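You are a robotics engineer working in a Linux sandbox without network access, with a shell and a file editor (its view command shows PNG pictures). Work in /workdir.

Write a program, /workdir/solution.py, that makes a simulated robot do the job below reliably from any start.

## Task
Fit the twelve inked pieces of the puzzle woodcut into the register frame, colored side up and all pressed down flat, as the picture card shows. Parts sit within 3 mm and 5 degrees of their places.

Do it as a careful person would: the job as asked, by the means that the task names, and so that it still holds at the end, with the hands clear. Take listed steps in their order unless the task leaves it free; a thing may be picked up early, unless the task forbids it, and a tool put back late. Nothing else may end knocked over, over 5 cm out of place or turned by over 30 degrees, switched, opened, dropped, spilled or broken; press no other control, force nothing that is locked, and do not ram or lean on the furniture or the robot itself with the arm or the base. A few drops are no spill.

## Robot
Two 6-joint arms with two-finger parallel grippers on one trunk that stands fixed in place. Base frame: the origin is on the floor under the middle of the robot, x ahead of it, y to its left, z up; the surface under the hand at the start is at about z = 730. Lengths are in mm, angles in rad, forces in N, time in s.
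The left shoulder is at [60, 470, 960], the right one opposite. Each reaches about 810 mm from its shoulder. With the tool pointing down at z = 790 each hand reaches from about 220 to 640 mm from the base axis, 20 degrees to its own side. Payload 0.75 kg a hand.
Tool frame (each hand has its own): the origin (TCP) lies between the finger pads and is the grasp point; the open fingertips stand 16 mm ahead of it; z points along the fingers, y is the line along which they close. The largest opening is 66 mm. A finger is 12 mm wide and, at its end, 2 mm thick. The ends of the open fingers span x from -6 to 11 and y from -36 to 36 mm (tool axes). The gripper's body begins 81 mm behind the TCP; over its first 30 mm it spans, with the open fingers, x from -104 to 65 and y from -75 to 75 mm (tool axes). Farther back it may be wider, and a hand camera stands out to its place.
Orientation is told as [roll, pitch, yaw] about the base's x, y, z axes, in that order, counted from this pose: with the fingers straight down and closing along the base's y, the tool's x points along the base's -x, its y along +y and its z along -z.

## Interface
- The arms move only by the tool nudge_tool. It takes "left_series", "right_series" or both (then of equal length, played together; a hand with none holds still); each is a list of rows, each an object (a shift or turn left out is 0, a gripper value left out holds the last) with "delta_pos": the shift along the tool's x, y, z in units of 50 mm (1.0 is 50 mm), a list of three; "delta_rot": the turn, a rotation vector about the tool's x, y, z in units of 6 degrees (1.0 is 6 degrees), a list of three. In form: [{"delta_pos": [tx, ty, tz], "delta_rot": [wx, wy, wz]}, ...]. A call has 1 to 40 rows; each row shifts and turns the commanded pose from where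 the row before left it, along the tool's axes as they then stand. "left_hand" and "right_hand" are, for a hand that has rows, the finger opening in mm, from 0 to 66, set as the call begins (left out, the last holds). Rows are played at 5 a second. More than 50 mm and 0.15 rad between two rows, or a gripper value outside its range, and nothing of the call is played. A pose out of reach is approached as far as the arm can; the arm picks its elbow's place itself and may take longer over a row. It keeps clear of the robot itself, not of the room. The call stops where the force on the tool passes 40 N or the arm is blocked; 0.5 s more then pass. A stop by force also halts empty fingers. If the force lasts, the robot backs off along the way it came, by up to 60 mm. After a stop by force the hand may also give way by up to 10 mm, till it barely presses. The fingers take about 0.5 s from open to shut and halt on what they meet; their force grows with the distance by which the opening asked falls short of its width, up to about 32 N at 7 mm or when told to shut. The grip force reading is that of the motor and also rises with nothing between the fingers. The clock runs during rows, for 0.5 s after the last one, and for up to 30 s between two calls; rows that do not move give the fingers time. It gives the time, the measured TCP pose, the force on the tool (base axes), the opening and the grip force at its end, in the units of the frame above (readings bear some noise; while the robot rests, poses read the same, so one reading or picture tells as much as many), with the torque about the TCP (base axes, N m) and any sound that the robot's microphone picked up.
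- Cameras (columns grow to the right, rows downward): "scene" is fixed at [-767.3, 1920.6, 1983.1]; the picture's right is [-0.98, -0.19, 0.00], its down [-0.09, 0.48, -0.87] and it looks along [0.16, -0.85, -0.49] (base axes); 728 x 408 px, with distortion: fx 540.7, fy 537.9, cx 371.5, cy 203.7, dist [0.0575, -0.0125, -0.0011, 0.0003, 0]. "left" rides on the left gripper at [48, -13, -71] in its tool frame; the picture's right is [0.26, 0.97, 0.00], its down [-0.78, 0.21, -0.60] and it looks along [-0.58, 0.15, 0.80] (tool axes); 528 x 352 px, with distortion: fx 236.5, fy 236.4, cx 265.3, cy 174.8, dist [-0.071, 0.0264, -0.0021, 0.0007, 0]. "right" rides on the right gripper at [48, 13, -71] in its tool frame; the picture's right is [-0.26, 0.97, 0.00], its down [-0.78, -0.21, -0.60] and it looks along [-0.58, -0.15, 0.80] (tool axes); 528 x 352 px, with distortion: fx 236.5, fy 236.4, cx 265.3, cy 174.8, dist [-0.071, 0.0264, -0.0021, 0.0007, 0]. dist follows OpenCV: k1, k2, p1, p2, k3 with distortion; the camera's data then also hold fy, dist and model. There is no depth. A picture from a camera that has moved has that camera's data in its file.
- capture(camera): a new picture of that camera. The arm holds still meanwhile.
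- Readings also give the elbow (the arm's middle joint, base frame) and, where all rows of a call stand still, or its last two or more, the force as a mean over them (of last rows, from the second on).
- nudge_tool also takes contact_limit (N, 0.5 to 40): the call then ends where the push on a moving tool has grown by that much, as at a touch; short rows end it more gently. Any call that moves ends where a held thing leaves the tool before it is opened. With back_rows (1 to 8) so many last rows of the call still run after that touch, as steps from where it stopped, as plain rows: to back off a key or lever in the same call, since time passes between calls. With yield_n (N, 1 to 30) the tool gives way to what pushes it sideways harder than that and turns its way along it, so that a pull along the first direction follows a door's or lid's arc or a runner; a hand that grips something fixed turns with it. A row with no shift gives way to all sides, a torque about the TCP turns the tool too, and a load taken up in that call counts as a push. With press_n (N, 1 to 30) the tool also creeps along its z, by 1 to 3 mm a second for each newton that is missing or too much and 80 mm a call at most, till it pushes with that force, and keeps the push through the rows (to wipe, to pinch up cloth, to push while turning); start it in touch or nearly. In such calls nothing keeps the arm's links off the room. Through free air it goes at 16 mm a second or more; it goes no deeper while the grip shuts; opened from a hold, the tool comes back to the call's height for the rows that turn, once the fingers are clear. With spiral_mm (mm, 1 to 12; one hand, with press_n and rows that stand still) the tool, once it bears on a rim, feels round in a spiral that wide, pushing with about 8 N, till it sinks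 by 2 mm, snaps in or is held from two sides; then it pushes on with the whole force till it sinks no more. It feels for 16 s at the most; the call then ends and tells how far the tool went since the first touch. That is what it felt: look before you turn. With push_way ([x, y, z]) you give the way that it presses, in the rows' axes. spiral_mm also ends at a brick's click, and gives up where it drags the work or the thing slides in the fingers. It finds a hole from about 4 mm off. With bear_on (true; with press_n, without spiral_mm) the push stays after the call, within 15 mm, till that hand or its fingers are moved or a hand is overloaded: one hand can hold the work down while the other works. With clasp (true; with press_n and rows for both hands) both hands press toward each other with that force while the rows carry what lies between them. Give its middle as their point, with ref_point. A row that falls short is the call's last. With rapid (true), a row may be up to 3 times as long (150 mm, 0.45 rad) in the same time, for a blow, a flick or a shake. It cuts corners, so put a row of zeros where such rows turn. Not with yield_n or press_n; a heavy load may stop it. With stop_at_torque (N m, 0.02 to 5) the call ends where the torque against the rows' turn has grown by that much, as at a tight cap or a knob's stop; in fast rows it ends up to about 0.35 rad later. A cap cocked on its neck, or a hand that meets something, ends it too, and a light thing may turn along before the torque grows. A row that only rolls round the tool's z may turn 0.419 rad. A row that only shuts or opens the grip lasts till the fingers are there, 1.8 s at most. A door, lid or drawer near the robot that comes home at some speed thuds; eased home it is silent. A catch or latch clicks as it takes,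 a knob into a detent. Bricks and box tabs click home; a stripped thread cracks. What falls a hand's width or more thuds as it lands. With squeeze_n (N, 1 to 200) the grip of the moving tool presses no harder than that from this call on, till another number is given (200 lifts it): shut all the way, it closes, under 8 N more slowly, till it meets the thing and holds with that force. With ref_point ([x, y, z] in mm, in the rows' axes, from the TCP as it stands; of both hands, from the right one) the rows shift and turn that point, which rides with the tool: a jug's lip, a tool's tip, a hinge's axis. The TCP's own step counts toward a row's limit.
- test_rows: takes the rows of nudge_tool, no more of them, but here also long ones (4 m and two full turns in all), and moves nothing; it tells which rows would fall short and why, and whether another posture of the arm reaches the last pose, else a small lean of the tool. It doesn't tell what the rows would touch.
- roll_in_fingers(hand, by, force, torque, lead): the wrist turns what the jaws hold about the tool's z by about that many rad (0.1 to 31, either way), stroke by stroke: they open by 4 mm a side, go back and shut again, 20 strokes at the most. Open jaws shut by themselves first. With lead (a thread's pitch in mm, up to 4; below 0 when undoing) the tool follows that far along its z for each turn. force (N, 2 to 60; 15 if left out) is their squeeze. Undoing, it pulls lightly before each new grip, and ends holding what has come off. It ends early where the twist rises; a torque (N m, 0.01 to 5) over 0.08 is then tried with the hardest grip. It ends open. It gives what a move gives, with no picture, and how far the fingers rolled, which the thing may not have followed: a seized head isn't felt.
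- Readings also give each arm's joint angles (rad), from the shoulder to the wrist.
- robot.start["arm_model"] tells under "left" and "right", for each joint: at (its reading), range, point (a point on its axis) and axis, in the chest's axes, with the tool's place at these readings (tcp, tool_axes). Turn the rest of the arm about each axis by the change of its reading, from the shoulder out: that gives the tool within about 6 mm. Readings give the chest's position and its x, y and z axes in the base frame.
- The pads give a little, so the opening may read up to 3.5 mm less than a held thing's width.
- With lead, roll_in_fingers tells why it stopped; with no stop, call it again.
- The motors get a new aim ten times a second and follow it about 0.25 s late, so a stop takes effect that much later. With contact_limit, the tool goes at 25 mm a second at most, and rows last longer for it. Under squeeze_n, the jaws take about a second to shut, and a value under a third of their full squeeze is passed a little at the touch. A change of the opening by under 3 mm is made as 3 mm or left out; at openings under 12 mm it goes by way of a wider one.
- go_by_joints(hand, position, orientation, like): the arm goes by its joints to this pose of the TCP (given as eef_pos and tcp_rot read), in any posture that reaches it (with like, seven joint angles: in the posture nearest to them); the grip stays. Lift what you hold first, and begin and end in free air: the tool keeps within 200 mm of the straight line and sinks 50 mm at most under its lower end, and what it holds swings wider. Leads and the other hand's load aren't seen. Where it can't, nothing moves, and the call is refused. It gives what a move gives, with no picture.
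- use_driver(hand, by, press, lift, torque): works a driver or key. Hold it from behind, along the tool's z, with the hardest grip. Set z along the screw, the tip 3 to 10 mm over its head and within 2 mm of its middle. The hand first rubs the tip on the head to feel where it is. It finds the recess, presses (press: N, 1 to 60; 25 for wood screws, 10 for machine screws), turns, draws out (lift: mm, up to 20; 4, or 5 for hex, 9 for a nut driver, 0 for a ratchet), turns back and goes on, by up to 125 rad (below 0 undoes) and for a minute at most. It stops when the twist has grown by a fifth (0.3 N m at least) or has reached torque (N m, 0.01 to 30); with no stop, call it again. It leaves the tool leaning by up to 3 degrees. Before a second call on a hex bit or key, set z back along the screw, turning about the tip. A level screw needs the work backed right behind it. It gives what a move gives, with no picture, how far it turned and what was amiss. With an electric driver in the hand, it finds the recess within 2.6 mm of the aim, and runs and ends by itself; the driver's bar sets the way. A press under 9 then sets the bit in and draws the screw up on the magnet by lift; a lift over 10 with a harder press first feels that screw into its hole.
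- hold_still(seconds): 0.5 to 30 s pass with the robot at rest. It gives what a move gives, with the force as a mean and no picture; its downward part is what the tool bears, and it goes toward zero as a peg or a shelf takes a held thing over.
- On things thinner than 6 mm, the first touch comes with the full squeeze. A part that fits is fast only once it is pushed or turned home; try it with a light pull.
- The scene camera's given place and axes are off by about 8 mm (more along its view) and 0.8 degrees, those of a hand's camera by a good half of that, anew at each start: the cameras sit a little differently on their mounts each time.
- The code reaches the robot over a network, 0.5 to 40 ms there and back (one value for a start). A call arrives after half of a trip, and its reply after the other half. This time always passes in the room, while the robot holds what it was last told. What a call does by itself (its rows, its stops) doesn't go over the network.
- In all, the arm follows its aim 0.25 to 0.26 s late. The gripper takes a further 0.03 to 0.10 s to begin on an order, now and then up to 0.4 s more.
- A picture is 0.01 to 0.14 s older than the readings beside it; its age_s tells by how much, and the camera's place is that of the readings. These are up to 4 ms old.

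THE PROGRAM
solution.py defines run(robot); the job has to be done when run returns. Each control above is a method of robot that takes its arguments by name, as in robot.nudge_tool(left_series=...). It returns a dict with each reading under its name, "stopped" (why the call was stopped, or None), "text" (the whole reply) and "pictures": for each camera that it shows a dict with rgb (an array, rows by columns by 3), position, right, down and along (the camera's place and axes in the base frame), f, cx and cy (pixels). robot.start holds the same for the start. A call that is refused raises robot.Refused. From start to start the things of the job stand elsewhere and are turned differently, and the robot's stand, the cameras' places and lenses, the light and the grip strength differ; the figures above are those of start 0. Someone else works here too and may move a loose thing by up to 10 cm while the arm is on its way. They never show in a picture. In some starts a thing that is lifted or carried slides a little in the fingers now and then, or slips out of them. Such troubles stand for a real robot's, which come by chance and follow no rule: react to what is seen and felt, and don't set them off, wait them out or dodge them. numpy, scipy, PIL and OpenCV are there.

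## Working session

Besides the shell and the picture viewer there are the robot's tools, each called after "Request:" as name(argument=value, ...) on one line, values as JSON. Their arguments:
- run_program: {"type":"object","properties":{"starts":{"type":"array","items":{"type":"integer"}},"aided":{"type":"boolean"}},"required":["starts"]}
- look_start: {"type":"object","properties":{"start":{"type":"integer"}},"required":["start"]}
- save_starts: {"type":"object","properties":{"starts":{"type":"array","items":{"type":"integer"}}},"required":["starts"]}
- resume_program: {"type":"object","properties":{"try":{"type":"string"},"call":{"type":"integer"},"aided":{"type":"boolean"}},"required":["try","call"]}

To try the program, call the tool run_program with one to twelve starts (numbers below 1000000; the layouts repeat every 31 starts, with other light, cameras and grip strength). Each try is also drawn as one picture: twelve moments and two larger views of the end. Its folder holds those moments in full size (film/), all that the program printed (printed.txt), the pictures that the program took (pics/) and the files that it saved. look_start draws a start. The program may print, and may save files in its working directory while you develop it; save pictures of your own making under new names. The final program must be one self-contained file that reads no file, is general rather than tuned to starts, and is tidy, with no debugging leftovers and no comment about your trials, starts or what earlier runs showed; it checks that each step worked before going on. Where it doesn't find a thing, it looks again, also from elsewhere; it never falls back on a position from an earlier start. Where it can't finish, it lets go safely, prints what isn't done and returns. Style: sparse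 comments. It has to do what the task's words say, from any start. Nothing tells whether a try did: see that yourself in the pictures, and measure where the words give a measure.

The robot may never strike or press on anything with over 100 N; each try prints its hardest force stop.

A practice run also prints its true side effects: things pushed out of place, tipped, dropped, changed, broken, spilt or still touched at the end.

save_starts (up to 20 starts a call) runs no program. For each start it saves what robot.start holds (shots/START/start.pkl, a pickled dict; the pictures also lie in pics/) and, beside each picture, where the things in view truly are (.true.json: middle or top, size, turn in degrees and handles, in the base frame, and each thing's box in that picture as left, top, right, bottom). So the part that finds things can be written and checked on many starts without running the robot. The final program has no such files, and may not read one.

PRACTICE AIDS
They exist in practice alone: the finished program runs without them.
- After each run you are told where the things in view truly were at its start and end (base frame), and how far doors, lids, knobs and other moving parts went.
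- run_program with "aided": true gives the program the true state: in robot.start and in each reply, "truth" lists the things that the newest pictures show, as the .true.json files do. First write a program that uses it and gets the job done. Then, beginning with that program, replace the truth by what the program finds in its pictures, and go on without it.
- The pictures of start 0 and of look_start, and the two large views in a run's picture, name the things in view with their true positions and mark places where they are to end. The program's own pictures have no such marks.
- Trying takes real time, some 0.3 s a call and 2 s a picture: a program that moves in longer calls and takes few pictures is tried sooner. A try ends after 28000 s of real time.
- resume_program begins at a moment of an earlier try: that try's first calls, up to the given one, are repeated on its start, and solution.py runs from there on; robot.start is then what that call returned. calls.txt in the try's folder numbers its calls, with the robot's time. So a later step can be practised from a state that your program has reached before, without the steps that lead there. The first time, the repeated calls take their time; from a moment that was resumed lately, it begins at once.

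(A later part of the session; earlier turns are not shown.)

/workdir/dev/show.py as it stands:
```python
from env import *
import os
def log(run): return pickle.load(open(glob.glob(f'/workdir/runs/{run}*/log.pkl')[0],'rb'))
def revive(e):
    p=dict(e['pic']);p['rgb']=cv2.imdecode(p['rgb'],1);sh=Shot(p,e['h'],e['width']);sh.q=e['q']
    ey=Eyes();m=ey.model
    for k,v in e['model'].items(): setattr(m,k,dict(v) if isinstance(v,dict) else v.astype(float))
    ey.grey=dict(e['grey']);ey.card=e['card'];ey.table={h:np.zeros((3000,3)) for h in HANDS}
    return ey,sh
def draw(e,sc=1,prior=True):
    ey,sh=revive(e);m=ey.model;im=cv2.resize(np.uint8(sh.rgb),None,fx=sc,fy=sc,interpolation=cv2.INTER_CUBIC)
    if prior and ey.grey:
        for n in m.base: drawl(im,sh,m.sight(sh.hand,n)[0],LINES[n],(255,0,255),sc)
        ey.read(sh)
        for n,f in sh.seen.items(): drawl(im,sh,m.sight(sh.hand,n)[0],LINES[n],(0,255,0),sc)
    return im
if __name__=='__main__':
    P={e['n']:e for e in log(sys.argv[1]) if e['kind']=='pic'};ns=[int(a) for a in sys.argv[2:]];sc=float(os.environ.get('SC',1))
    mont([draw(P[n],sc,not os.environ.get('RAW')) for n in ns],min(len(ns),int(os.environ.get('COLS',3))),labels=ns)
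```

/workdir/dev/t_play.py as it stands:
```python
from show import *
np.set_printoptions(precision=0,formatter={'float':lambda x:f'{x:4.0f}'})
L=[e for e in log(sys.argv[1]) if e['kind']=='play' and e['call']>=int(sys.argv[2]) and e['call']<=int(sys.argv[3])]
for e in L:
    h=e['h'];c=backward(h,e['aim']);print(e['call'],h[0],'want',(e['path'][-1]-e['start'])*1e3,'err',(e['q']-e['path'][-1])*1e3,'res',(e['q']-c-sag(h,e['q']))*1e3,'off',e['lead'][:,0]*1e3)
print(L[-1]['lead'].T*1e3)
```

Request:
run_program(starts=[3,4], aided=true)

```text
start 3: the program ran to its end; ended at 1170 s after 807 calls; force stops 0; side effects: none; picture: runs/015_start3/film.png
truly, at the start (base frame, mm): grey woodcut piece middle [473.0, 137.0, 739.0], turned -139.0 degrees; blue woodcut piece middle [337.0, 325.0, 739.0], turned 87.0 degrees; teal woodcut piece middle [560.0, -59.0, 739.0], turned 159.0 degrees; green woodcut piece middle [376.0, -310.0, 739.0], turned -168.0 degrees; brown woodcut piece middle [405.0, -228.0, 739.0], turned 7.0 degrees; yellow woodcut piece middle [355.0, 172.0, 739.0], turned 80.0 degrees; white woodcut piece middle [433.0, -155.0, 739.0], turned 73.0 degrees; pink woodcut piece middle [490.0, -333.0, 739.0], turned -71.0 degrees; red woodcut piece middle [564.0, 93.0, 739.0], turned -168.0 degrees; black woodcut piece middle [309.0, -128.0, 739.0], turned 169.0 degrees; purple woodcut piece middle [248.0, 48.0, 739.0], turned -65.0 degrees; orange woodcut piece middle [466.0, 309.0, 739.0], turned -149.0 degrees; picture card middle [779.0, -55.0, 863.0], turned -96.0 degrees
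truly, at the end (base frame, mm): grey woodcut piece middle [381.0, 53.0, 748.0], turned -90.0 degrees; blue woodcut piece middle [375.0, -10.0, 748.0], turned -90.0 degrees; teal woodcut piece middle [387.0, -73.0, 748.0], turned -90.0 degrees; green woodcut piece middle [408.0, 41.0, 748.0], turned -90.0 degrees; brown woodcut piece middle [397.0, -24.0, 748.0], turned -89.0 degrees; yellow woodcut piece middle [438.0, -74.0, 748.0], turned -90.0 degrees; white woodcut piece middle [446.0, -26.0, 748.0], turned -90.0 degrees; red woodcut piece middle [457.0, 47.0, 748.0], turned -90.0 degrees; black woodcut piece middle [464.0, 64.0, 748.0], turned -90.0 degrees; purple woodcut piece middle [475.0, 7.0, 748.0], turned -90.0 degrees; orange woodcut piece middle [471.0, -62.0, 748.0], turned -90.0 degrees; scrap tray middle [350.0, 510.0, 745.0], turned -90.0 degrees; knurled end nut middle [550.0, 610.0, 738.0], turned -90.0 degrees; roller spindle middle [380.0, 800.0, 846.0], turned -90.0 degrees; roller handle middle [560.0, 690.0, 752.0], turned -90.0 degrees
{'SURVEY:': 1, 'PLAN': 16, 'SINK': 32, 'RELEASED': 13, 'TROUBLE': 5, 'SPOT': 9, 'MOVED': 1, 'DRAG': 23, 'ASIDE': 1, 'PRESS': 12} inside 12
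clock 1169.7 calls 807 pics 280 cpu 111

start 4: the program ran to its end; ended at 3552 s after 2472 calls; force stops 0; side effects: none; picture: runs/015_start4/film.png
truly, at the start (base frame, mm): grey woodcut piece middle [345.0, 51.0, 739.0], turned 61.0 degrees; blue woodcut piece middle [609.0, -51.0, 739.0], turned 100.0 degrees; teal woodcut piece middle [594.0, -204.0, 739.0], turned 94.0 degrees; green woodcut piece middle [352.0, -231.0, 739.0], turned 16.0 degrees; brown woodcut piece middle [449.0, -350.0, 739.0], turned -49.0 degrees; yellow woodcut piece middle [539.0, 189.0, 739.0], turned -93.0 degrees; white woodcut piece middle [335.0, -110.0, 739.0], turned 77.0 degrees; pink woodcut piece middle [539.0, -339.0, 739.0], turned 19.0 degrees; red woodcut piece middle [617.0, 157.0, 739.0], turned 158.0 degrees; black woodcut piece middle [341.0, -384.0, 739.0], turned 80.0 degrees; purple woodcut piece middle [380.0, 234.0, 739.0], turned -72.0 degrees; orange woodcut piece middle [333.0, 359.0, 739.0], turned -25.0 degrees
truly, at the end (base frame, mm): grey woodcut piece middle [431.0, 52.0, 748.0], turned -90.0 degrees; blue woodcut piece middle [424.0, -11.0, 748.0], turned -90.0 degrees; teal woodcut piece middle [437.0, -72.0, 748.0], turned -91.0 degrees; green woodcut piece middle [459.0, 39.0, 748.0], turned -90.0 degrees; brown woodcut piece middle [448.0, -22.0, 748.0], turned -93.0 degrees; yellow woodcut piece middle [488.0, -73.0, 748.0], turned -94.0 degrees; white woodcut piece middle [526.0, -81.0, 766.0], turned -78.0 degrees; pink woodcut piece middle [514.0, -94.0, 784.0], turned 78.0 degrees; red woodcut piece middle [508.0, 45.0, 748.0], turned -89.0 degrees; black woodcut piece middle [514.0, 64.0, 748.0],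 turned -90.0 degrees; purple woodcut piece middle [525.0, 8.0, 748.0], turned -90.0 degrees; orange woodcut piece middle [521.0, -61.0, 748.0], turned -90.0 degrees; scrap tray middle [400.0, 510.0, 745.0], turned -90.0 degrees; knurled end nut middle [600.0, 610.0, 738.0], turned -90.0 degrees; roller spindle middle [430.0, 800.0, 846.0], turned -90.0 degrees; roller handle middle [610.0, 690.0, 752.0], turned -90.0 degrees
{'SURVEY:': 1, 'PLAN': 32, 'SINK': 34, 'RELEASED': 19, 'DRAG': 49, 'TROUBLE': 44, 'SPOT': 16, 'ASIDE': 4, 'PRESS': 8} inside 9
clock 3551.9 calls 2472 pics 1003 cpu 336
```

```bash
cd /workdir; grep -E "\] +[A-Z]{4}|end|entry" runs/015_start3/notes.txt | grep -v entry | cut -c1-160 | head -130
```

```text
[44 p20 43s] SURVEY: missing []
[44 p20 43s] PLAN grey left g 9 cost 0.6 w 34.7 lean 0 at [ 466.5  138.   730.     0.     0.  -138.9] stage None
[59 p25 82s]   SINK grey 0.8
[63 p26 86s]   RELEASED grey off [-0.6 -0.8 -0.   0.  -0.  -0. ]  true [381.  53. 748.] yaw -90.0 tilt 0
[63 p26 86s] PLAN blue left g 28 cost 1.4 w 23.2 lean -8 at [328.5 325.  730.   -0.    0.   87.9] stage None
[68 p27 99s] TROUBLE the grip is wrong
[71 p28 103s]   SPOT blue False unknown true [261. 390. 739.] yaw 85.0 tilt 0
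[73 p29 106s]   SPOT blue False unknown true [261. 390. 739.] yaw 85.0 tilt 0
[75 p30 109s]   SPOT blue True at [259.7 388.3 732.2 -29.8  -9.2  87.2] true [261. 390. 739.] yaw 85.0 tilt 0
[75 p30 109s] PLAN blue left g 66 cost 2.2 w 23.6 lean -24 at [259.7 388.3 732.2 -29.8  -9.2  87.2] stage None
[77 p31 113s]   SPOT blue True at [253.  389.9 730.   -0.   -0.   85.2] true [261. 390. 739.] yaw 85.0 tilt 0
[77 p31 113s]   MOVED blue at [253.  389.9 730.   -0.   -0.   85.2] true [261. 390. 739.] yaw 85.0 tilt 0
[77 p31 113s] PLAN blue left g 68 cost 2.0 w 23.6 lean -16 at [253.  389.9 730.   -0.   -0.   85.2] stage None
[92 p36 139s]   SINK blue 0.8
[96 p37 144s]   RELEASED blue off [-1.3 -0.7  0.  -0.  -0.   0.3]  true [374. -10. 748.] yaw -90.0 tilt 0
[96 p37 144s] PLAN teal right g 172 cost 1.7 w 55.2 lean -20 at [554.2 -56.7 730.   -0.   -0.  159.3] stage None
[111 p42 175s]   SINK teal None
[117 p45 180s]   SINK teal None
[123 p48 185s]   SINK teal None
[129 p51 191s]   SINK teal None
[135 p54 196s]   SINK teal None
[142 p57 203s]   SINK teal 6.9822779561775405
[146 p58 208s]   RELEASED teal off [-1.2  3.2  0.1 -0.  -0.   0.2]  true [391. -71. 748.] yaw -90.0 tilt 0
[146 p58 208s] PLAN green right g 12 cost 1.4 w 35.0 lean 12 at [ 371.9 -309.7  730.    -0.     0.  -168. ] stage None
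[160 p63 228s]   SINK green 9.793178733407444
[164 p64 233s]   RELEASED green off [ 4.2  1.6  0.  -0.  -0.  -2.1]  true [410.  36. 748.] yaw -92.0 tilt 0
[166 p65 236s] DRAG green [-4.5  7.5  0. ] off [ 4.2  1.7  0.  -0.  -0.  -2.1]
[174 p67 247s] DRAG teal [-6.3 -4.   0. ] off [-1.2  3.1  0.1 -0.  -0.   0.3]
[182 p69 258s] PLAN brown right g 9 cost 0.9 w 31.2 lean 0 at [ 401.1 -226.   730.     0.     0.     7.4] stage None
[196 p74 279s]   SINK brown 8.72486951358053
[200 p75 284s]   RELEASED brown off [ 1.6  1.2  0.1 -0.  -0.  -0.8]  true [398. -25. 748.] yaw -91.0 tilt 0
[200 p75 284s] PLAN orange left g 64 cost 4.4 w 39.2 lean -32 at [ 458.1  311.4  730.    -0.     0.  -148.9] stage None
[215 p80 311s]   SINK orange 0.8
[219 p81 315s]   RELEASED orange off [ 0.8  0.6  0.1  0.  -0.   0. ]  true [471. -62. 748.] yaw -90.0 tilt 0
[219 p81 315s] DRAG teal [-6.9  0.8  0. ] off [ 0.8  3.4  0.1 -0.  -0.  -0. ]
[227 p83 327s] DRAG brown [-4.7  2.1  0. ] off [ 1.5  1.3  0.1 -0.  -0.  -0.7]
[235 p85 338s] DRAG orange [ 2.4 -2.3  0. ] off [ 0.8  0.7  0.1  0.  -0.  -0. ]
[243 p87 349s] PLAN yellow left g 106 cost 1.8 w 48.2 lean -32 at [348.7 174.3 730.    0.   -0.   80.1] stage None
[259 p92 383s]   SINK yellow 9.275593899244654
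[263 p93 388s]   RELEASED yellow off [-0.9 -0.2  0.1  0.  -0.  -1. ]  true [437. -72. 748.] yaw -91.0 tilt 0
[263 p93 388s] PLAN purple right g 46 cost 3.1 w 46.0 lean -20 at [241.2  49.  730.   -0.    0.  -65.1] stage None
[278 p98 414s]   SINK purple 0.8
[282 p99 419s]   RELEASED purple off [-3.3 -0.6  0.1 -0.  -0.  -1.5]  true [473.  13. 748.] yaw -92.0 tilt 0
[282 p99 419s] DRAG purple [ 3.3 -6.7  0. ] off [-3.3 -0.6  0.1 -0.  -0.  -1.5]
[290 p101 430s] DRAG green [-5.   4.2  0. ] off [ 1.2  1.8  0.1 -0.  -0.  -2.3]
[298 p103 441s] PLAN black left g 23 cost 1.2 w 21.1 lean -28 at [ 303.9 -126.8  730.     0.    -0.   169.8] stage None
[307 p104 463s] TROUBLE the fingers do not get down
[310 p105 467s]   SPOT black False unknown true [ 306. -105.  827.] yaw -177.0 tilt 10
[312 p106 472s]   SPOT black False unknown true [306. -84. 927.] yaw -177.0 tilt 6
[314 p107 477s]   SPOT black False unknown true [305. -49. 872.] yaw -177.0 tilt 18
[316 p108 482s]   SPOT black False unknown true [ 306. -147.  858.] yaw -177.0 tilt 2
[365 p132 551s] TROUBLE it is not to be seen
[414 p156 620s] TROUBLE it is not to be seen
[417 p157 626s] DRAG purple [ 3.3 -6.7  0. ] off [-3.4 -0.6  0.1  0.   0.  -1.5]
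[425 p159 638s] DRAG green [-6.6  2.2  0. ] off [-0.2  3.1  0.2 -0.   0.  -2.2]
[433 p161 649s] PLAN black left g 10 cost 0.7 w 21.1 lean 4 at [ 524.3  409.8  730.    -0.    -0.  -160.2] stage None
[446 p166 670s]   SINK black None
[452 p169 675s]   SINK black None
[458 p172 680s]   SINK black None
[465 p175 687s]   SINK black None
[471 p178 692s]   SINK black None
[477 p181 697s]   SINK black None
[479 p182 698s] TROUBLE it does not go in
[479 p182 698s] ASIDE black
[485 p183 707s]   RELEASED black at [473.6 171.4 730.   -0.    0.  -90.1]  true [480. 169. 739.] yaw -90.0 tilt 0
[485 p183 707s] DRAG green [-8.2  2.5  0. ] off [ 0.1  4.8  0.1 -0.   0.  -1.6]
[493 p185 719s] DRAG purple [ 2.5 -3.5  0. ] off [-0.3  0.4  0.1 -0.  -0.  -0.6]
[501 p187 730s] PLAN black left g 72 cost 1.1 w 20.4 lean 0 at [473.6 171.5 730.   -0.    0.  -90.1] stage None
[515 p192 753s]   SINK black None
[522 p195 760s]   SINK black None
[528 p198 765s]   SINK black None
[535 p201 772s]   SINK black None
[542 p204 779s]   SINK black None
[549 p207 786s]   SINK black 0.8
[553 p208 790s]   RELEASED black off [ 1.1  0.5  0.1  0.   0.  -0.6]  true [464.  62. 748.] yaw -91.0 tilt 0
[555 p209 793s] DRAG brown [-4.6  2.3  0. ] off [ 1.6  1.3  0.1 -0.   0.  -1. ]
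[563 p211 804s] DRAG yellow [ 0.4 -4.3  0. ] off [-0.8 -0.3  0.1  0.  -0.  -1. ]
[571 p213 815s] DRAG orange [ 2.2 -2.3  0. ] off [0.7 0.8 0.1 0.  0.  0.2]
[579 p215 826s] DRAG purple [2.6 0.9 0. ] off [1.7 0.8 0.1 0.  0.  0.1]
[587 p217 837s] PLAN white right g 28 cost 0.0 w 41.2 lean -8 at [ 427.7 -152.4  730.    -0.     0.    73.1] stage None
[603 p222 871s]   SINK white None
[609 p225 877s]   SINK white None
[615 p228 882s]   SINK white None
[621 p231 887s]   SINK white None
[628 p234 894s]   SINK white 9.08283190296379
[632 p235 898s]   RELEASED white off [ 0.8 -0.5  0.1 -0.   0.  -0.2]  true [444. -26. 748.] yaw -90.0 tilt 0
[632 p235 898s] DRAG blue [10.5  2.   0. ] off [ 1.7 -9.   0.1  0.   0.  -0.7]
[640 p237 909s] DRAG green [-4.3  2.8  0. ] off [-0.   1.   0.1  0.  -0.   1.5]
[650 p240 922s] DRAG black [2.2 4.2 0. ] off [ 0.9  0.5  0.1  0.  -0.  -0.5]
[658 p242 933s]   SPOT black True off [ 0.4  0.6  0.1  0.   0.  -0.5] true [464.  63. 748.] yaw -91.0 tilt 0
[658 p242 933s] DRAG purple [ 2.2 -2.1  0. ] off [0.9 0.9 0.1 0.  0.  0. ]
[666 p244 943s] PLAN red left g 26 cost 1.6 w 28.0 lean -16 at [ 557.1   96.5  730.     0.     0.  -167.5] stage None
[683 p249 986s]   SINK red 8.892454688714679
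[687 p250 991s]   RELEASED red off [ 0.8  0.3  0.1  0.  -0.   1.2]  true [456.  45. 748.] yaw -88.0 tilt 0
[689 p251 993s] DRAG red [-1.5  4.2  0. ] off [ 0.8  0.3  0.1  0.  -0.   1.3]
[697 p253 1004s] DRAG brown [-3.5  1.5  0. ] off [ 1.   0.1  0.1  0.  -0.  -0.9]
[705 p255 1015s] DRAG green [-2.7  2.7  0. ] off [-0.3 -0.4  0.1  0.   0.   0.2]
[713 p257 1026s] DRAG white [ 0.7 -2.7  0. ] off [ 0.7 -0.3  0.1  0.   0.  -0.8]
[721 p259 1038s] PLAN pink right g 13 cost 1.0 w 38.9 lean 16 at [ 486.3 -328.8  730.    -0.    -0.   -70.1] stage None
[737 p264 1068s]   SINK pink 9.235358759466976
[740 p265 1072s]   RELEASED pink off [-0.  -0.9  0.1  0.  -0.  -0.7]  true [442.  15. 748.] yaw -91.0 tilt 0
[740 p265 1072s] PRESS grey [0. 0. 0.] off [-0.6 -0.8  0.1  0.  -0.   0.2]
[745 p266 1079s] PRESS blue [0. 0. 0.] off [-0.5  0.2  0.1  0.  -0.   0.2]
[750 p267 1086s] PRESS teal [0. 0. 0.] off [ 1.  -0.3  0.1  0.   0.   0.1]
[755 p268 1094s] PRESS green [0. 0. 0.] off [-0.3 -0.8  0.1  0.   0.   0.2]
[760 p269 1101s] PRESS brown [0. 0. 0.] off [ 0.9 -0.1  0.1  0.  -0.   0.3]
[765 p270 1108s] PRESS orange [0. 0. 0.] off [ 1.1  0.6  0.1  0.  -0.1  0.1]
[770 p271 1115s] PRESS yellow [0. 0. 0.] off [1.  0.6 0.1 0.  0.  0. ]
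[775 p272 1122s] PRESS purple [0. 0. 0.] off [ 1.8  0.6  0.1  0.  -0.  -0.1]
[780 p273 1129s] PRESS black [0. 0. 0.] off [ 0.4  0.4  0.1  0.   0.  -1. ]
[785 p274 1136s] PRESS white [0. 0. 0.] off [ 1.6  0.9  0.1  0.  -0.  -0. ]
[790 p275 1144s] PRESS red [0. 0. 0.] off [ 0.  -0.1  0.1  0.   0.   0.4]
[795 p276 1151s] PRESS pink [0. 0. 0.] off [-0.1 -0.6  0.1  0.   0.  -0.7]
[807 p280 1170s] end grey off [-0.7 -0.9  0.1 -0.   0.   0.1]
[807 p280 1170s] end blue off [-0.4  0.3  0.   0.  -0.1  0.4]
[807 p280 1170s] end teal off [ 0.8 -0.4  0.1  0.  -0.   0. ]
[807 p280 1170s] end green off [-0.3 -0.6  0.1  0.  -0.   0.1]
[807 p280 1170s] end brown off [0.3 0.1 0.1 0.  0.  0.2]
[807 p280 1170s] end yellow off [ 0.6  0.5  0.1  0.  -0.   0.3]
[807 p280 1170s] end white off [ 1.2  1.   0.1  0.  -0.  -0.2]
[807 p280 1170s] end pink off [-1.1  0.2  0.1  0.   0.  -0.4]
[807 p280 1170s] end red off [-0.5  0.1  0.1  0.   0.  -0.2]
[807 p280 1170s] end black off [-0.   0.3  0.1  0.   0.   0.2]
[807 p280 1170s] end purple off [1.5 0.6 0.1 0.  0.  0.1]
[807 p280 1170s] end orange off [ 0.6  0.7  0.1  0.  -0.   0.1]
```

View /workdir/runs/015_start3/film.png

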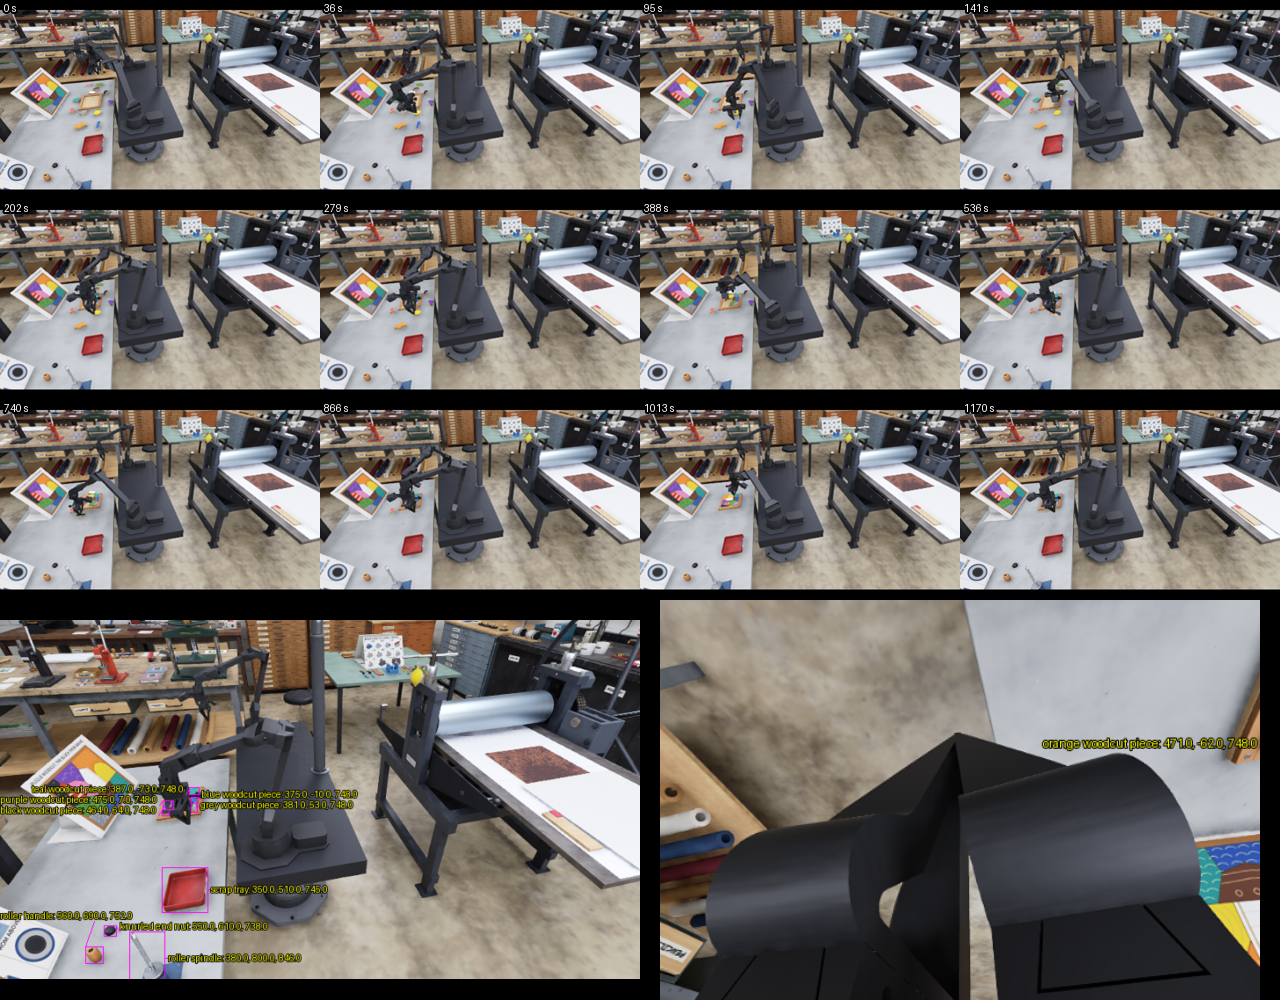

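```bash
cd /workdir; sed -i 's/^np.set_printoptions.*/np.set_printoptions(precision=1, suppress=True, linewidth=170, sign=" ")/' dev/hook.py; cat > dev/n.sh <<'EOF'
#!/bin/bash
# n.sh RUN call0 call1 [grep -v pattern]
awk -v a=$2 -v b=$3 '{c=substr($1,2)+0; if(c>=a&&c<=b)print}' /workdir/runs/$1*/notes.txt | grep -vE "${4:-^$}" | sed -E 's/ +/ /g; s/\[ /[/g; s/ \]/]/g; s/-0\. /0 /g; s/\. / /g; s/ [0-9]+s\]/]/; s/ \| missed \{\}//' | cut -c1-170
EOF
chmod +x dev/n.sh; dev/n.sh 015_start3 104 196
```

```text
[104 p39] look right seen frame teal white
[104 p39] hold teal change [1.2 -0.7 0.2 -0.4 -0.1 0.2] at [553.3 -55.5 764.4 0.6 -0.2 159.4] true [559 -58 774.] yaw 159.0 tilt 0
[105 p39] travel right err [-1 -0.3 -2.5] q [0.79, 0.97, 0.94, 0.21, 1.46, 0.69]
[106 p40] look right seen frame black brown teal blue
[106 p40] hold teal change [-0.3 0.1 0 -0.2 0.4 -0.] off [-0.1 -0.8 28.5 -0.3 0.2 -0.3] true [387 -72 777.] yaw -90.0 tilt 1
[106 p40] entry teal [-1.2 5 0.] gap 2.2
[107 p40] slide by [5.7 1.2 -3.5] err [1.1 1.2 2.4] F [0.3, -0.2, 0.3]
[108 p41] look right seen frame black brown teal blue
[108 p41] hold teal change [0 0 -0.2 0.4 0.2 0.1] off [-2.4 6.2 27.2 0.7 0.5 0.3] true [394 -70 775.] yaw -90.0 tilt 1
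[108 p41] entry teal [-1.3 5 0.] gap 2.2
[109 p41] slide C by [-1 -1.1 -13.7] err [0.1 0.5 2.3] F [-5.8, -5.5, 1.5]
[110 p41] slide C by [-0.1 -0.5 -8.9] err [1.5 1.3 2.9] F [-3.7, -4.0, 1.9]
[111 p42] look right seen frame teal blue
[111 p42] hold teal change [-0.2 -0.1 0.1 0 -0.2 -0.] off [-2.9 6.7 9.9 0.4 0.3 -0.3] true [394 -69 758.] yaw -90.0 tilt 1
[111 p42] SINK teal None
[112 p42] slide by [0 0 24.1] err [-0.2 -0.8 -2.5] F [1.7, 1.5, -2.7]
[113 p43] look right seen frame black brown teal blue
[113 p43] hold teal change [0.1 0.3 0.2 -0.2 0.1 -0.] off [-1.9 6.9 31.8 0.1 0 -0.2] true [394 -70 780.] yaw -90.0 tilt 0
[113 p43] entry teal [-1.3 4.2 0.] gap 2.18
[114 p43] slide by [-2.6 -0.7 -6.8] err [0 0.9 0.9] F [-1.5, -0.8, 0.8]
[115 p44] look right seen frame black brown teal blue
[115 p44] hold teal change [-0.1 -0.1 0.1 -0.3 -0.1 0.] off [-2.3 4.2 26 0 0 0.] true [391 -70 774.] yaw -90.0 tilt 1
[115 p44] entry teal [-1.2 4.2 0.] gap 2.18
[116 p44] slide C by [0.1 -1.1 -12.5] err [0.5 1.7 2.6] F [1.2, 0.5, 1.6]
[117 p45] look right seen frame black brown teal blue
[117 p45] hold teal change [-0.1 0.2 0.1 0.3 0.2 -0.] off [-3.1 5.1 16.3 0.7 0.5 -0.1] true [392 -69 764.] yaw -90.0 tilt 1
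[117 p45] SINK teal None
[118 p45] slide by [0 0 17.7] err [0.6 -2 -3.] F [0.3, 1.1, -3.4]
[119 p46] look right seen frame black brown teal blue
[119 p46] hold teal change [-0.1 -0.2 -0.1 -0.3 0 -0.] off [-1.1 5.5 30.8 0.3 0.1 -0.2] true [393 -71 779.] yaw -90.0 tilt 1
[119 p46] entry teal [-1.2 3.8 0.] gap 2.18
[120 p46] slide by [-1.7 0.2 -5.8] err [0.3 -0.9 -0.4] F [-5.1, -5.4, 0.7]
[121 p47] look right seen frame black brown teal blue
[121 p47] hold teal change [0 0.2 -0.1 0 0 0.] off [-0.3 4.2 24.5 0 -0.2 -0.] true [392 -72 772.] yaw -90.0 tilt 0
[121 p47] entry teal [-1.2 4 0.] gap 2.2
[122 p47] slide C by [-0.2 1 -11.] err [0.9 -0.1 2.9] F [-0.4, -1.7, 1.5]
[123 p48] look right seen frame black brown teal blue
[123 p48] hold teal change [0.2 -0.1 0.3 0.3 0 0.2] off [-1 4.9 16.6 0.5 0.1 0.1] true [392 -71 765.] yaw -90.0 tilt 1
[123 p48] SINK teal None
[124 p48] slide by [0 0 17.4] err [1.3 1.6 2.1] F [5.8, 4.8, -3.2]
[125 p49] look right seen frame black brown teal blue
[125 p49] hold teal change [0.1 0.1 -0.2 -0.2 0 -0.] off [-2.6 6.4 35.9 0.8 0.5 0.2] true [394 -70 784.] yaw -90.0 tilt 1
[125 p49] entry teal [-1.2 4 0.] gap 2.2
[126 p49] slide by [-2.3 -1.2 -10.9] err [1.6 2.3 4.1] F [-1.2, -0.6, 1.9]
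[127 p50] look right seen frame black brown teal blue
[127 p50] hold teal change [0 0.2 0 0 -0.1 -0.1] off [-3.7 5.9 29.1 0.6 0.5 -0.3] true [393 -69 777.] yaw -90.0 tilt 1
[127 p50] entry teal [-1.2 4 0.] gap 2.2
[128 p50] slide C by [-1.8 -2.4 -15.6] err [0.8 1.2 2.6] F [1.2, 0.8, 1.2]
[129 p51] look right seen frame black brown teal blue
[129 p51] hold teal change [-0.1 -0.2 -0.1 0.2 0 0.] off [-2.6 4.7 16.1 0.6 0.4 -0.3] true [392 -70 764.] yaw -90.0 tilt 1
[129 p51] SINK teal None
[130 p51] slide by [0 0 17.9] err [0.5 -0.2 -1.8] F [2.5, 3.5, -3.3]
[131 p52] look right seen frame black brown teal blue
[131 p52] hold teal change [-0.1 0 0.1 -0.4 0 0.] off [-2.5 5.2 32.3 0.6 0.4 -0.4] true [392 -70 780.] yaw -90.0 tilt 1
[131 p52] entry teal [-1.2 3.8 0.] gap 2.18
[132 p52] slide by [-1.3 -1.1 -7.3] err [-0.6 -0.4 1.9] F [-5.6, -4.8, 1.2]
[133 p53] look right seen frame black brown teal blue
[133 p53] hold teal change [0.1 0.2 0.1 0 -0.1 -0.1] off [-0.7 3.3 27 -0.1 0 -0.1] true [391 -71 775.] yaw -90.0 tilt 0
[133 p53] entry teal [-1.3 4 0.] gap 2.2
[134 p53] slide C by [0.6 0.5 -13.5] err [2.2 1.2 3.] F [-2.6, -3.0, 1.1]
[135 p54] look right seen frame brown teal blue | missed {'black': 0.38}
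[135 p54] hold teal change [-0.2 0 -0.1 0.3 0.1 0.] off [-2.7 6.4 16.4 0.9 0.4 -0.2] true [394 -70 764.] yaw -90.0 tilt 1
[135 p54] SINK teal None
[136 p54] slide by [0 0 17.6] err [0.1 -0.5 -1.1] F [1.0, 0.4, -2.7]
[137 p55] look right seen frame black brown teal blue
[137 p55] hold teal change [0.1 0.2 -0.1 -0.2 0 -0.1] off [-2.1 6.7 32.8 0.5 0 -0.] true [394 -70 781.] yaw -90.0 tilt 1
[137 p55] entry teal [-1.3 4 0.] gap 2.18
[138 p55] slide by [-2.6 -0.8 -7.8] err [1.8 0.6 1.1] F [0.8, 0.9, 0.8]
[139 p56] look right seen frame black brown teal blue
[139 p56] hold teal change [0.1 0 0.2 0 -0.1 0.] off [-1.8 6 26.3 0.6 0 -0.2] true [393 -70 774.] yaw -90.0 tilt 1
[139 p56] entry teal [-1.2 4 0.] gap 2.2
[140 p56] slide C by [-1.9 -0.5 -12.8] err [-1.4 -0.6 0.1] F [-0.9, -0.8, 1.1]
[141 p56] slide C by [1.4 0.6 -6.6] err [-0.4 -0.3 -0.4] F [-5.9, -5.2, 1.1]
[142 p57] look right seen frame teal blue | missed {'black': 0.32}
[142 p57] hold teal change [-0.2 -0.3 0.1 0 0 0.] off [-1.2 3.4 6.7 0 0.2 0.] true [391 -71 754.] yaw -90.0 tilt 0
[142 p57] SINK teal 6.9822779561775405
[143 p57] slide C by [-2.9 -0.7 0.3] err [0.3 -0.9 -0.6] F [8.9, 7.7, -2.8]
[144 p57] grip 65.8 -> 65.9 0.0
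[145 p57] slide by [0 0 38.] err [-0.1 -0.1 -1.1] F [0.3, -0.1, -2.9]
[146 p58] look right seen frame black brown grey teal white blue
[146 p58] RELEASED teal off [-1.2 3.2 0.1 0 0 0.2] true [391 -71 748.] yaw -90.0 tilt 0
[146 p58] entry green [2.3 2.8 0.] gap 3.2
[146 p58] PLAN green right g 12 cost 1.4 w 35.0 lean 12 at [371.9 -309.7 730 0 0 -168.] stage None
[147 p58] travel right err [1 2.2 3.4] q [0.6, 0.26, 2.21, -0.36, 0.56, 1.24]
[148 p59] look right seen green brown pink
[148 p59] place green at [371.9 -309.6 730 0 0 -167.8] true [376 -310 739.] yaw -168.0 tilt 0
[149 p59] slide by [-0.9 -1.5 -35.1] err [-0.3 -0.3 -0.1] F [0.3, 0.0, 1.8]
[150 p59] slide C by [0.3 0.3 -11.9] err [0.2 -0.7 -0.9] F [-2.7, -2.3, 1.3]
[151 p59] grip 0 -> 33.9 32.7
[152 p59] slide by [0 0 40.] err [-1.1 0.4 1.5] F [-0.2, -1.4, -4.1]
[153 p60] look right seen green brown
[153 p60] hold green change [0.3 0.8 -0.1 -0.3 -0.2 -0.9] at [370.6 -310 771.4 -0.5 0.7 -168.6] true [375 -311 780.] yaw -169.0 tilt 0
[154 p60] travel right err [1 0 -1.2] q [0.98, 0.98, 0.89, -0.04, 1.05, -0.02]
[155 p61] look right seen frame green grey red
[155 p61] hold green change [0.3 -0.3 0.1 0.2 -0.4 -0.1] off [0.5 0.7 30 0 -0.6 -0.3] true [409 40 778.] yaw -90.0 tilt 0
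[155 p61] entry green [2.2 2.5 0.] gap 3.2
[156 p61] slide by [1.8 -1.9 -5.] err [1.2 -0.2 -1.9] F [6.4, 9.6, -3.3]
[157 p62] look right seen frame green grey | missed {'red': 0.4}
[157 p62] hold green change [-0.1 0.1 0 0 0 0.] off [2.4 3.9 23.1 0.3 0.1 -0.3] true [412 38 771.] yaw -90.0 tilt 1
[157 p62] entry green [2.2 2.5 0.] gap 3.2
[158 p62] slide C by [-1.3 0.1 -9.5] err [-0.7 -0.4 -2.3] F [-3.2, -5.2, 0.9]
[159 p62] slide C by [0.7 0.4 -1.4] err [-1 -0.4 -1.] F [-0.9, -0.6, 1.7]
[160 p63] look right seen frame green grey red
[160 p63] hold green change [0.1 0.3 -0.2 -0.1 -0.4 -0.1] off [2.7 1.7 8.5 -0.3 -0.5 0.] true [410 38 757.] yaw -90.0 tilt 1
[160 p63] SINK green 9.793178733407444
[161 p63] slide C by [-4.1 2.1 1.2] err [1.3 -0.5 -0.7] F [5.4, 9.5, -2.6]
[162 p63] grip 45.9 -> 45.8 0.1
[163 p63] slide by [0 0 38.] err [-0.3 -0.1 -0.6] F [0.5, 0.0, -3.5]
[164 p64] look right seen frame green grey red
[164 p64] RELEASED green off [4.2 1.6 0 0 0 -2.1] true [410 36 748.] yaw -92.0 tilt 0
[165 p64] travel right err [1.7 -0.2 0.5] q [0.98, 0.72, 1.14, -0.03, 1.19, -0.12]
[166 p65] look right seen frame purple grey teal white blue
[166 p65] located blue off [-1.3 -0.8 0 0 0 0.2] true [374 -10 748.] yaw -90.0 tilt 0
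[166 p65] entry brown [1 6 0.] gap -0.1
[166 p65] DRAG green [-4.5 7.5 0.] off [4.2 1.7 0 0 0 -2.1]
[167 p65] travel right err [-0.8 -0.1 1.8] q [0.96, 0.89, 1.04, -0.01, 0.92, -0.15]
[168 p66] look right seen frame yellow green grey
[169 p66] slide by [0.8 0.2 -25.9] err [-0.7 1.2 1.3] F [-2.1, -3.0, 1.1]
[170 p66] slide C by [0.7 -1.2 -15.3] err [1.5 3.1 9.3] F [-5.0, -6.5, 9.5]
[171 p66] slide C by [-5.9 4.4 -9.3] err [7.2 -1.4 9.3] F [-2.8, -7.1, 8.2]
[172 p66] slide by [0 0 32.] err [-1.2 -1.2 -3.6] F [-0.1, 0.0, -3.7]
[173 p66] travel right err [-1 -1.1 -2.] q [0.98, 0.83, 0.96, -0.02, 1.13, -0.12]
[174 p67] look right seen frame yellow green grey blue
[174 p67] located green off [3.3 2 0 0 0 -2.1] true [411 37 748.] yaw -92.0 tilt 0
[174 p67] entry brown [0.8 6 0.] gap 0.32
[174 p67] DRAG teal [-6.3 -4 0.] off [-1.2 3.1 0.1 0 0 0.3]
[175 p67] travel right err [0.5 1 0.6] q [0.89, 0.78, 1.23, -0.04, 1.12, -0.21]
[176 p68] look right seen frame teal white blue
[177 p68] slide by [-0.5 -0.8 -24.6] err [0.2 -0.6 0.5] F [-1.0, -0.7, 1.5]
[178 p68] slide C by [-0.2 0.6 -14.5] err [2.3 2.3 6.3] F [-6.0, -7.6, 9.8]
[179 p68] slide C by [-8.6 -6.3 -6.4] err [3.3 2.8 6.7] F [6.0, 6.2, 0.6]
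[180 p68] slide by [0 0 32.] err [-1.7 -0.2 -1.4] F [-0.6, -0.2, -3.5]
[181 p68] travel right err [-1.9 0.8 0.3] q [0.9, 0.65, 1.26, -0.03, 1.21, -0.2]
[182 p69] look right seen frame purple teal white blue
[182 p69] located teal off [-0.5 1.9 0.1 0 0 0.3] true [390 -72 748.] yaw -90.0 tilt 0
[182 p69] entry brown [1.2 6 0.] gap 0.94
[182 p69] PLAN brown right g 9 cost 0.9 w 31.2 lean 0 at [401.1 -226 730 0 0 7.4] stage None
[183 p69] travel right err [1.9 -0.4 1.9] q [0.62, 0.49, 1.78, -0.04, 0.85, 0.45]
[184 p70] look right seen brown white
[184 p70] place brown at [401.3 -225.9 730 0 0 7.4] true [405 -228 739.] yaw 7.0 tilt 0
[185 p70] slide by [-1.9 0.4 -33.9] err [-0.2 0.1 -0.3] F [0.1, -0.3, 1.5]
[186 p70] slide C by [0.2 -0.1 -11.7] err [-1.2 0.3 -0.4] F [-3.4, -2.0, 1.3]
[187 p70] grip 0 -> 29.8 32.8
[188 p70] slide by [0 0 40.] err [-1.4 0 0.4] F [-0.3, 1.1, -3.8]
[189 p71] look right seen brown white
[189 p71] hold brown change [1.1 0.7 0.2 -0.1 -0.1 -0.5] at [400.8 -225.1 770.6 0 0.1 7.] true [405 -227 780.] yaw 7.0 tilt 0
[190 p71] travel right err [-1 1 -0.6] q [0.94, 0.92, 1.0, -0.04, 1.21, 2.46]
[191 p72] look right seen frame brown teal white blue
[191 p72] hold brown change [0.5 0.2 -0.1 -0.1 0.1 0.] off [-0.5 -0.8 30.4 -0.1 -0.2 0.2] true [396 -22 779.] yaw -90.0 tilt 0
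[191 p72] entry brown [1.2 6 0.] gap 0.94
[192 p72] slide by [6.8 -1.7 -5.4] err [0.3 0.1 0.7] F [-4.9, -6.3, 0.6]
[193 p73] look right seen frame green brown teal white blue
[193 p73] hold brown change [-0.1 -0.1 0.1 0.5 0.4 0.] off [1 6.2 25.8 0.4 0.4 0.2] true [403 -24 774.] yaw -90.0 tilt 0
[193 p73] entry brown [1.2 6 0.] gap 0.8
[194 p73] slide C by [-0.1 -0.2 -12.3] err [-0.7 0.5 0.3] F [-4.8, -5.8, 1.3]
[195 p73] slide C by [0.7 -0.5 -5.1] err [-0.3 0 -0.4] F [-1.5, -1.9, 1.0]
[196 p74] look right seen frame brown teal white blue
[196 p74] hold brown change [-0.1 0.2 0.3 0 0.4 -0.] off [1.1 5.9 8.6 -0.1 0.4 -0.] true [402 -24 757.] yaw -90.0 tilt 0
[196 p74] SINK brown 8.72486951358053
```

```bash
cd /workdir/dev; python t_play.py 015_start3 105 145 | sed -E 's/ +/ /g'; cd ..; dev/n.sh 015_start3 272 283; dev/n.sh 015_start3 298 308
```

```text
105 r want [ 152 -95 171 27 448 -1751] err [ 0 3 3 1 -4 3] res [ -3 18 -4 -1 -6 5] off [ -1 3 1 -0 2 -2]
107 r want [ -3 28 -46 -9 17 -1] err [ 1 -3 -4 -2 -0 -3] res [ 1 -11 4 1 -2 -1] off [ -1 4 1 -0 1 -1]
109 r want [ -1 31 -11 3 -5 2] err [ 0 -8 8 1 -6 1] res [ 1 -17 14 -2 -1 -2] off [ -1 3 -0 -1 1 -1]
110 r want [ -0 20 -8 -1 -6 -4] err [ -1 -8 5 1 -8 1] res [ -0 -18 12 3 -4 3] off [ -1 3 -0 -1 1 -1]
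112 r want [ 0 -39 -6 -1 44 11] err [ 0 9 -9 -3 7 -0] res [ 0 24 -2 -1 5 -4] off [ -1 3 -0 -1 1 -1]
114 r want [ 2 1 23 1 -22 -6] err [ 2 -3 2 -2 -4 1] res [ -0 -11 -7 -5 2 3] off [ -1 5 -3 -1 3 -1]
116 r want [ -2 18 9 0 -25 -7] err [ 2 -7 3 0 -6 1] res [ 3 -14 -6 -3 -1 4] off [ 0 5 -2 -1 2 -1]
118 r want [ 0 -29 -5 -1 33 8] err [ -2 7 -4 -4 3 1] res [ 0 26 0 -2 2 -2] off [ 0 5 -2 -1 2 -1]
120 r want [ 2 10 2 2 -7 -4] err [ -1 1 -0 -2 2 0] res [ -2 -5 -10 -4 7 3] off [ 0 7 -3 -1 2 -0]
122 r want [ 1 18 2 3 -23 -6] err [ -1 -5 -1 -2 3 2] res [ -2 -10 -10 -5 9 4] off [ -0 8 -3 -1 3 -0]
124 r want [ 0 -28 -5 -1 32 8] err [ 1 -4 -2 -1 -4 -3] res [ -1 17 1 1 -5 -6] off [ -0 8 -3 -1 3 -0]
126 r want [ -1 21 -0 5 -6 1] err [ 0 -10 3 1 -9 3] res [ 1 -16 4 -2 -4 -1] off [ -0 7 -3 -1 2 -1]
128 r want [ -1 28 2 -0 -14 -10] err [ 0 -9 6 1 -8 4] res [ 1 -17 -3 -1 -3 6] off [ -0 5 -3 -1 2 -1]
130 r want [ 0 -29 -5 -1 33 8] err [ 0 -2 9 -3 -12 2] res [ 1 17 12 -1 -13 -2] off [ -0 5 -3 -1 2 -1]
132 r want [ 0 19 -9 -0 5 -6] err [ -0 -6 5 2 1 0] res [ -2 -14 11 0 -2 3] off [ -0 5 -1 -1 0 -1]
134 r want [ 0 25 -2 -1 -23 -7] err [ -0 -5 -3 -3 -3 3] res [ -2 -15 3 -1 1 5] off [ -0 4 -0 -1 0 -1]
136 r want [ 0 -28 -5 -1 33 8] err [ 0 10 -14 -3 12 0] res [ -2 27 -7 -1 9 -3] off [ -0 4 -0 -1 0 -1]
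138 r want [ -0 7 15 6 -16 -6] err [ 0 -4 1 -5 -7 6] res [ 2 -13 -8 -8 -2 8] off [ -0 5 -2 -1 2 -0]
140 r want [ -1 23 2 7 -16 -11] err [ -1 -4 10 5 -3 1] res [ 0 -14 2 -0 1 5] off [ -0 4 -2 -2 1 0]
141 r want [ 1 16 -11 -4 -8 -3] err [ -1 -5 11 3 -8 -4] res [ -3 -15 15 3 -5 0] off [ -0 4 -2 -2 1 0]
143 r want [ 4 -10 20 -1 -8 3] err [ -1 -3 8 -1 -7 -3] res [ -3 16 1 -0 -3 -6] off [ -0 4 -2 -2 1 0]
145 r want [ 0 -62 -10 -1 70 17] err [ -0 4 -4 1 3 -5] res [ -2 23 1 1 1 -8] off [ -0 4 -2 -2 1 0]
[[ -0 4 -2 -2 1 0]
 [ 1 15 6 3 3 3]]
[272 p95] travel right err [-0.4 -0.8 1.4] q [0.77, 0.97, 0.93, 0.26, 0.99, 2.16]
[273 p96] look right seen frame purple orange yellow green grey white | missed {'blue': 0.51}
[273 p96] hold purple change [0.2 0.3 -0.1 0.4 -0.1 0.] off [0.9 -0.1 32.4 0.6 0.1 0.] true [474 8 780.] yaw -90.0 tilt 1
[273 p96] entry purple [-3 -2.2 0.] gap 3.2
[274 p96] slide by [-2 3.9 -7.4] err [0.5 0.2 1.2] F [-6.6, -6.9, 0.0]
[275 p97] look right seen frame purple orange yellow green grey white | missed {'blue': 0.47}
[275 p97] hold purple change [0.1 0.2 0.1 0.2 0.1 -0.] off [-3.2 -1.5 26.4 0.1 0.2 0.1] true [472 12 774.] yaw -90.0 tilt 0
[275 p97] entry purple [-3 -2.2 0.] gap 3.2
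[276 p97] slide C by [-0.7 -0.1 -12.8] err [1.2 0.9 2.] F [2.2, 1.9, 1.1]
[277 p97] slide C by [-1.2 -0.9 -14.7] err [0.9 1.6 1.1] F [-6.8, -7.2, 0.3]
[278 p98] look right seen frame purple orange yellow green grey | missed {'blue': 0.47}
[278 p98] hold purple change [0 0.3 0 0.5 0.2 -0.1] off [-4.7 -1 1.9 0.7 0.5 0.] true [473 14 750.] yaw -90.0 tilt 1
[278 p98] SINK purple 0.8
[279 p98] slide C by [3.6 -7 -1.] err [-1.4 4.5 2.1] F [-3.9, -2.7, 1.5]
[280 p98] grip 56.5 -> 56.6 0.1
[281 p98] slide by [0 0 38.] err [0 1.2 -0.6] F [0.4, -0.2, -3.6]
[282 p99] look right seen frame purple orange yellow green grey white | missed {'blue': 0.49}
[282 p99] RELEASED purple off [-3.3 -0.6 0.1 0 0 -1.5] true [473 13 748.] yaw -92.0 tilt 0
[282 p99] entry black [-1 2 0.] gap -1.46
[282 p99] DRAG purple [3.3 -6.7 0.] off [-3.3 -0.6 0.1 0 0 -1.5]
[283 p99] travel right err [0.1 -0.8 -0.2] q [0.82, 0.97, 0.92, 0.16, 0.94, 2.51]
[298 p103] look right seen frame purple green grey
[298 p103] located green off [-0.4 3 0.1 0 0 -2.3] true [412 41 748.] yaw -92.0 tilt 0
[298 p103] PLAN black left g 23 cost 1.2 w 21.1 lean -28 at [303.9 -126.8 730 0 0 169.8] stage None
[299 p103] travel right err [0.7 -0.1 3.7] q [0.18, -0.34, 2.25, -0.04, 1.2, 0.14]
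[300 p103] travel left err [1.5 -0.2 0.4] q [1.09, 0.99, 0.91, 0.36, 0.83, 2.35]
[301 p104] look left seen black white
[301 p104] place black at [304.1 -126.6 730 0 0 169.7] true [309 -128 739.] yaw 169.0 tilt 0
[302 p104] slide by [-1.5 0.3 -32.4] err [1 0.3 -0.3] F [-2.8, 6.6, 1.5]
[303 p104] slide C by [-1 -0.3 -11.7] err [0.5 -1.3 2.2] F [0.0, -0.1, 0.8]
[304 p104] slide by [-0.5 1.3 9.8] err [-1.7 1.4 -3.3] F [0.2, 1.0, -2.6]
[305 p104] slide C by [1.7 -1.4 -8.7] err [0.4 -1.7 1.7] F [-2.9, 6.3, 2.0]
[306 p104] slide by [-0.4 1.7 10.3] err [1.4 -1.6 0.2] F [3.8, -7.7, -3.2]
[307 p104] slide C by [-1.4 1.6 -12.2] err [2.3 -2.6 2.6] F [-0.4, 0.4, 1.6]
[307 p104] TROUBLE the fingers do not get down
[308 p104] slide by [0 0 42.5] err [0.8 0.1 0.6] F [1.9, -3.9, -4.0]
```

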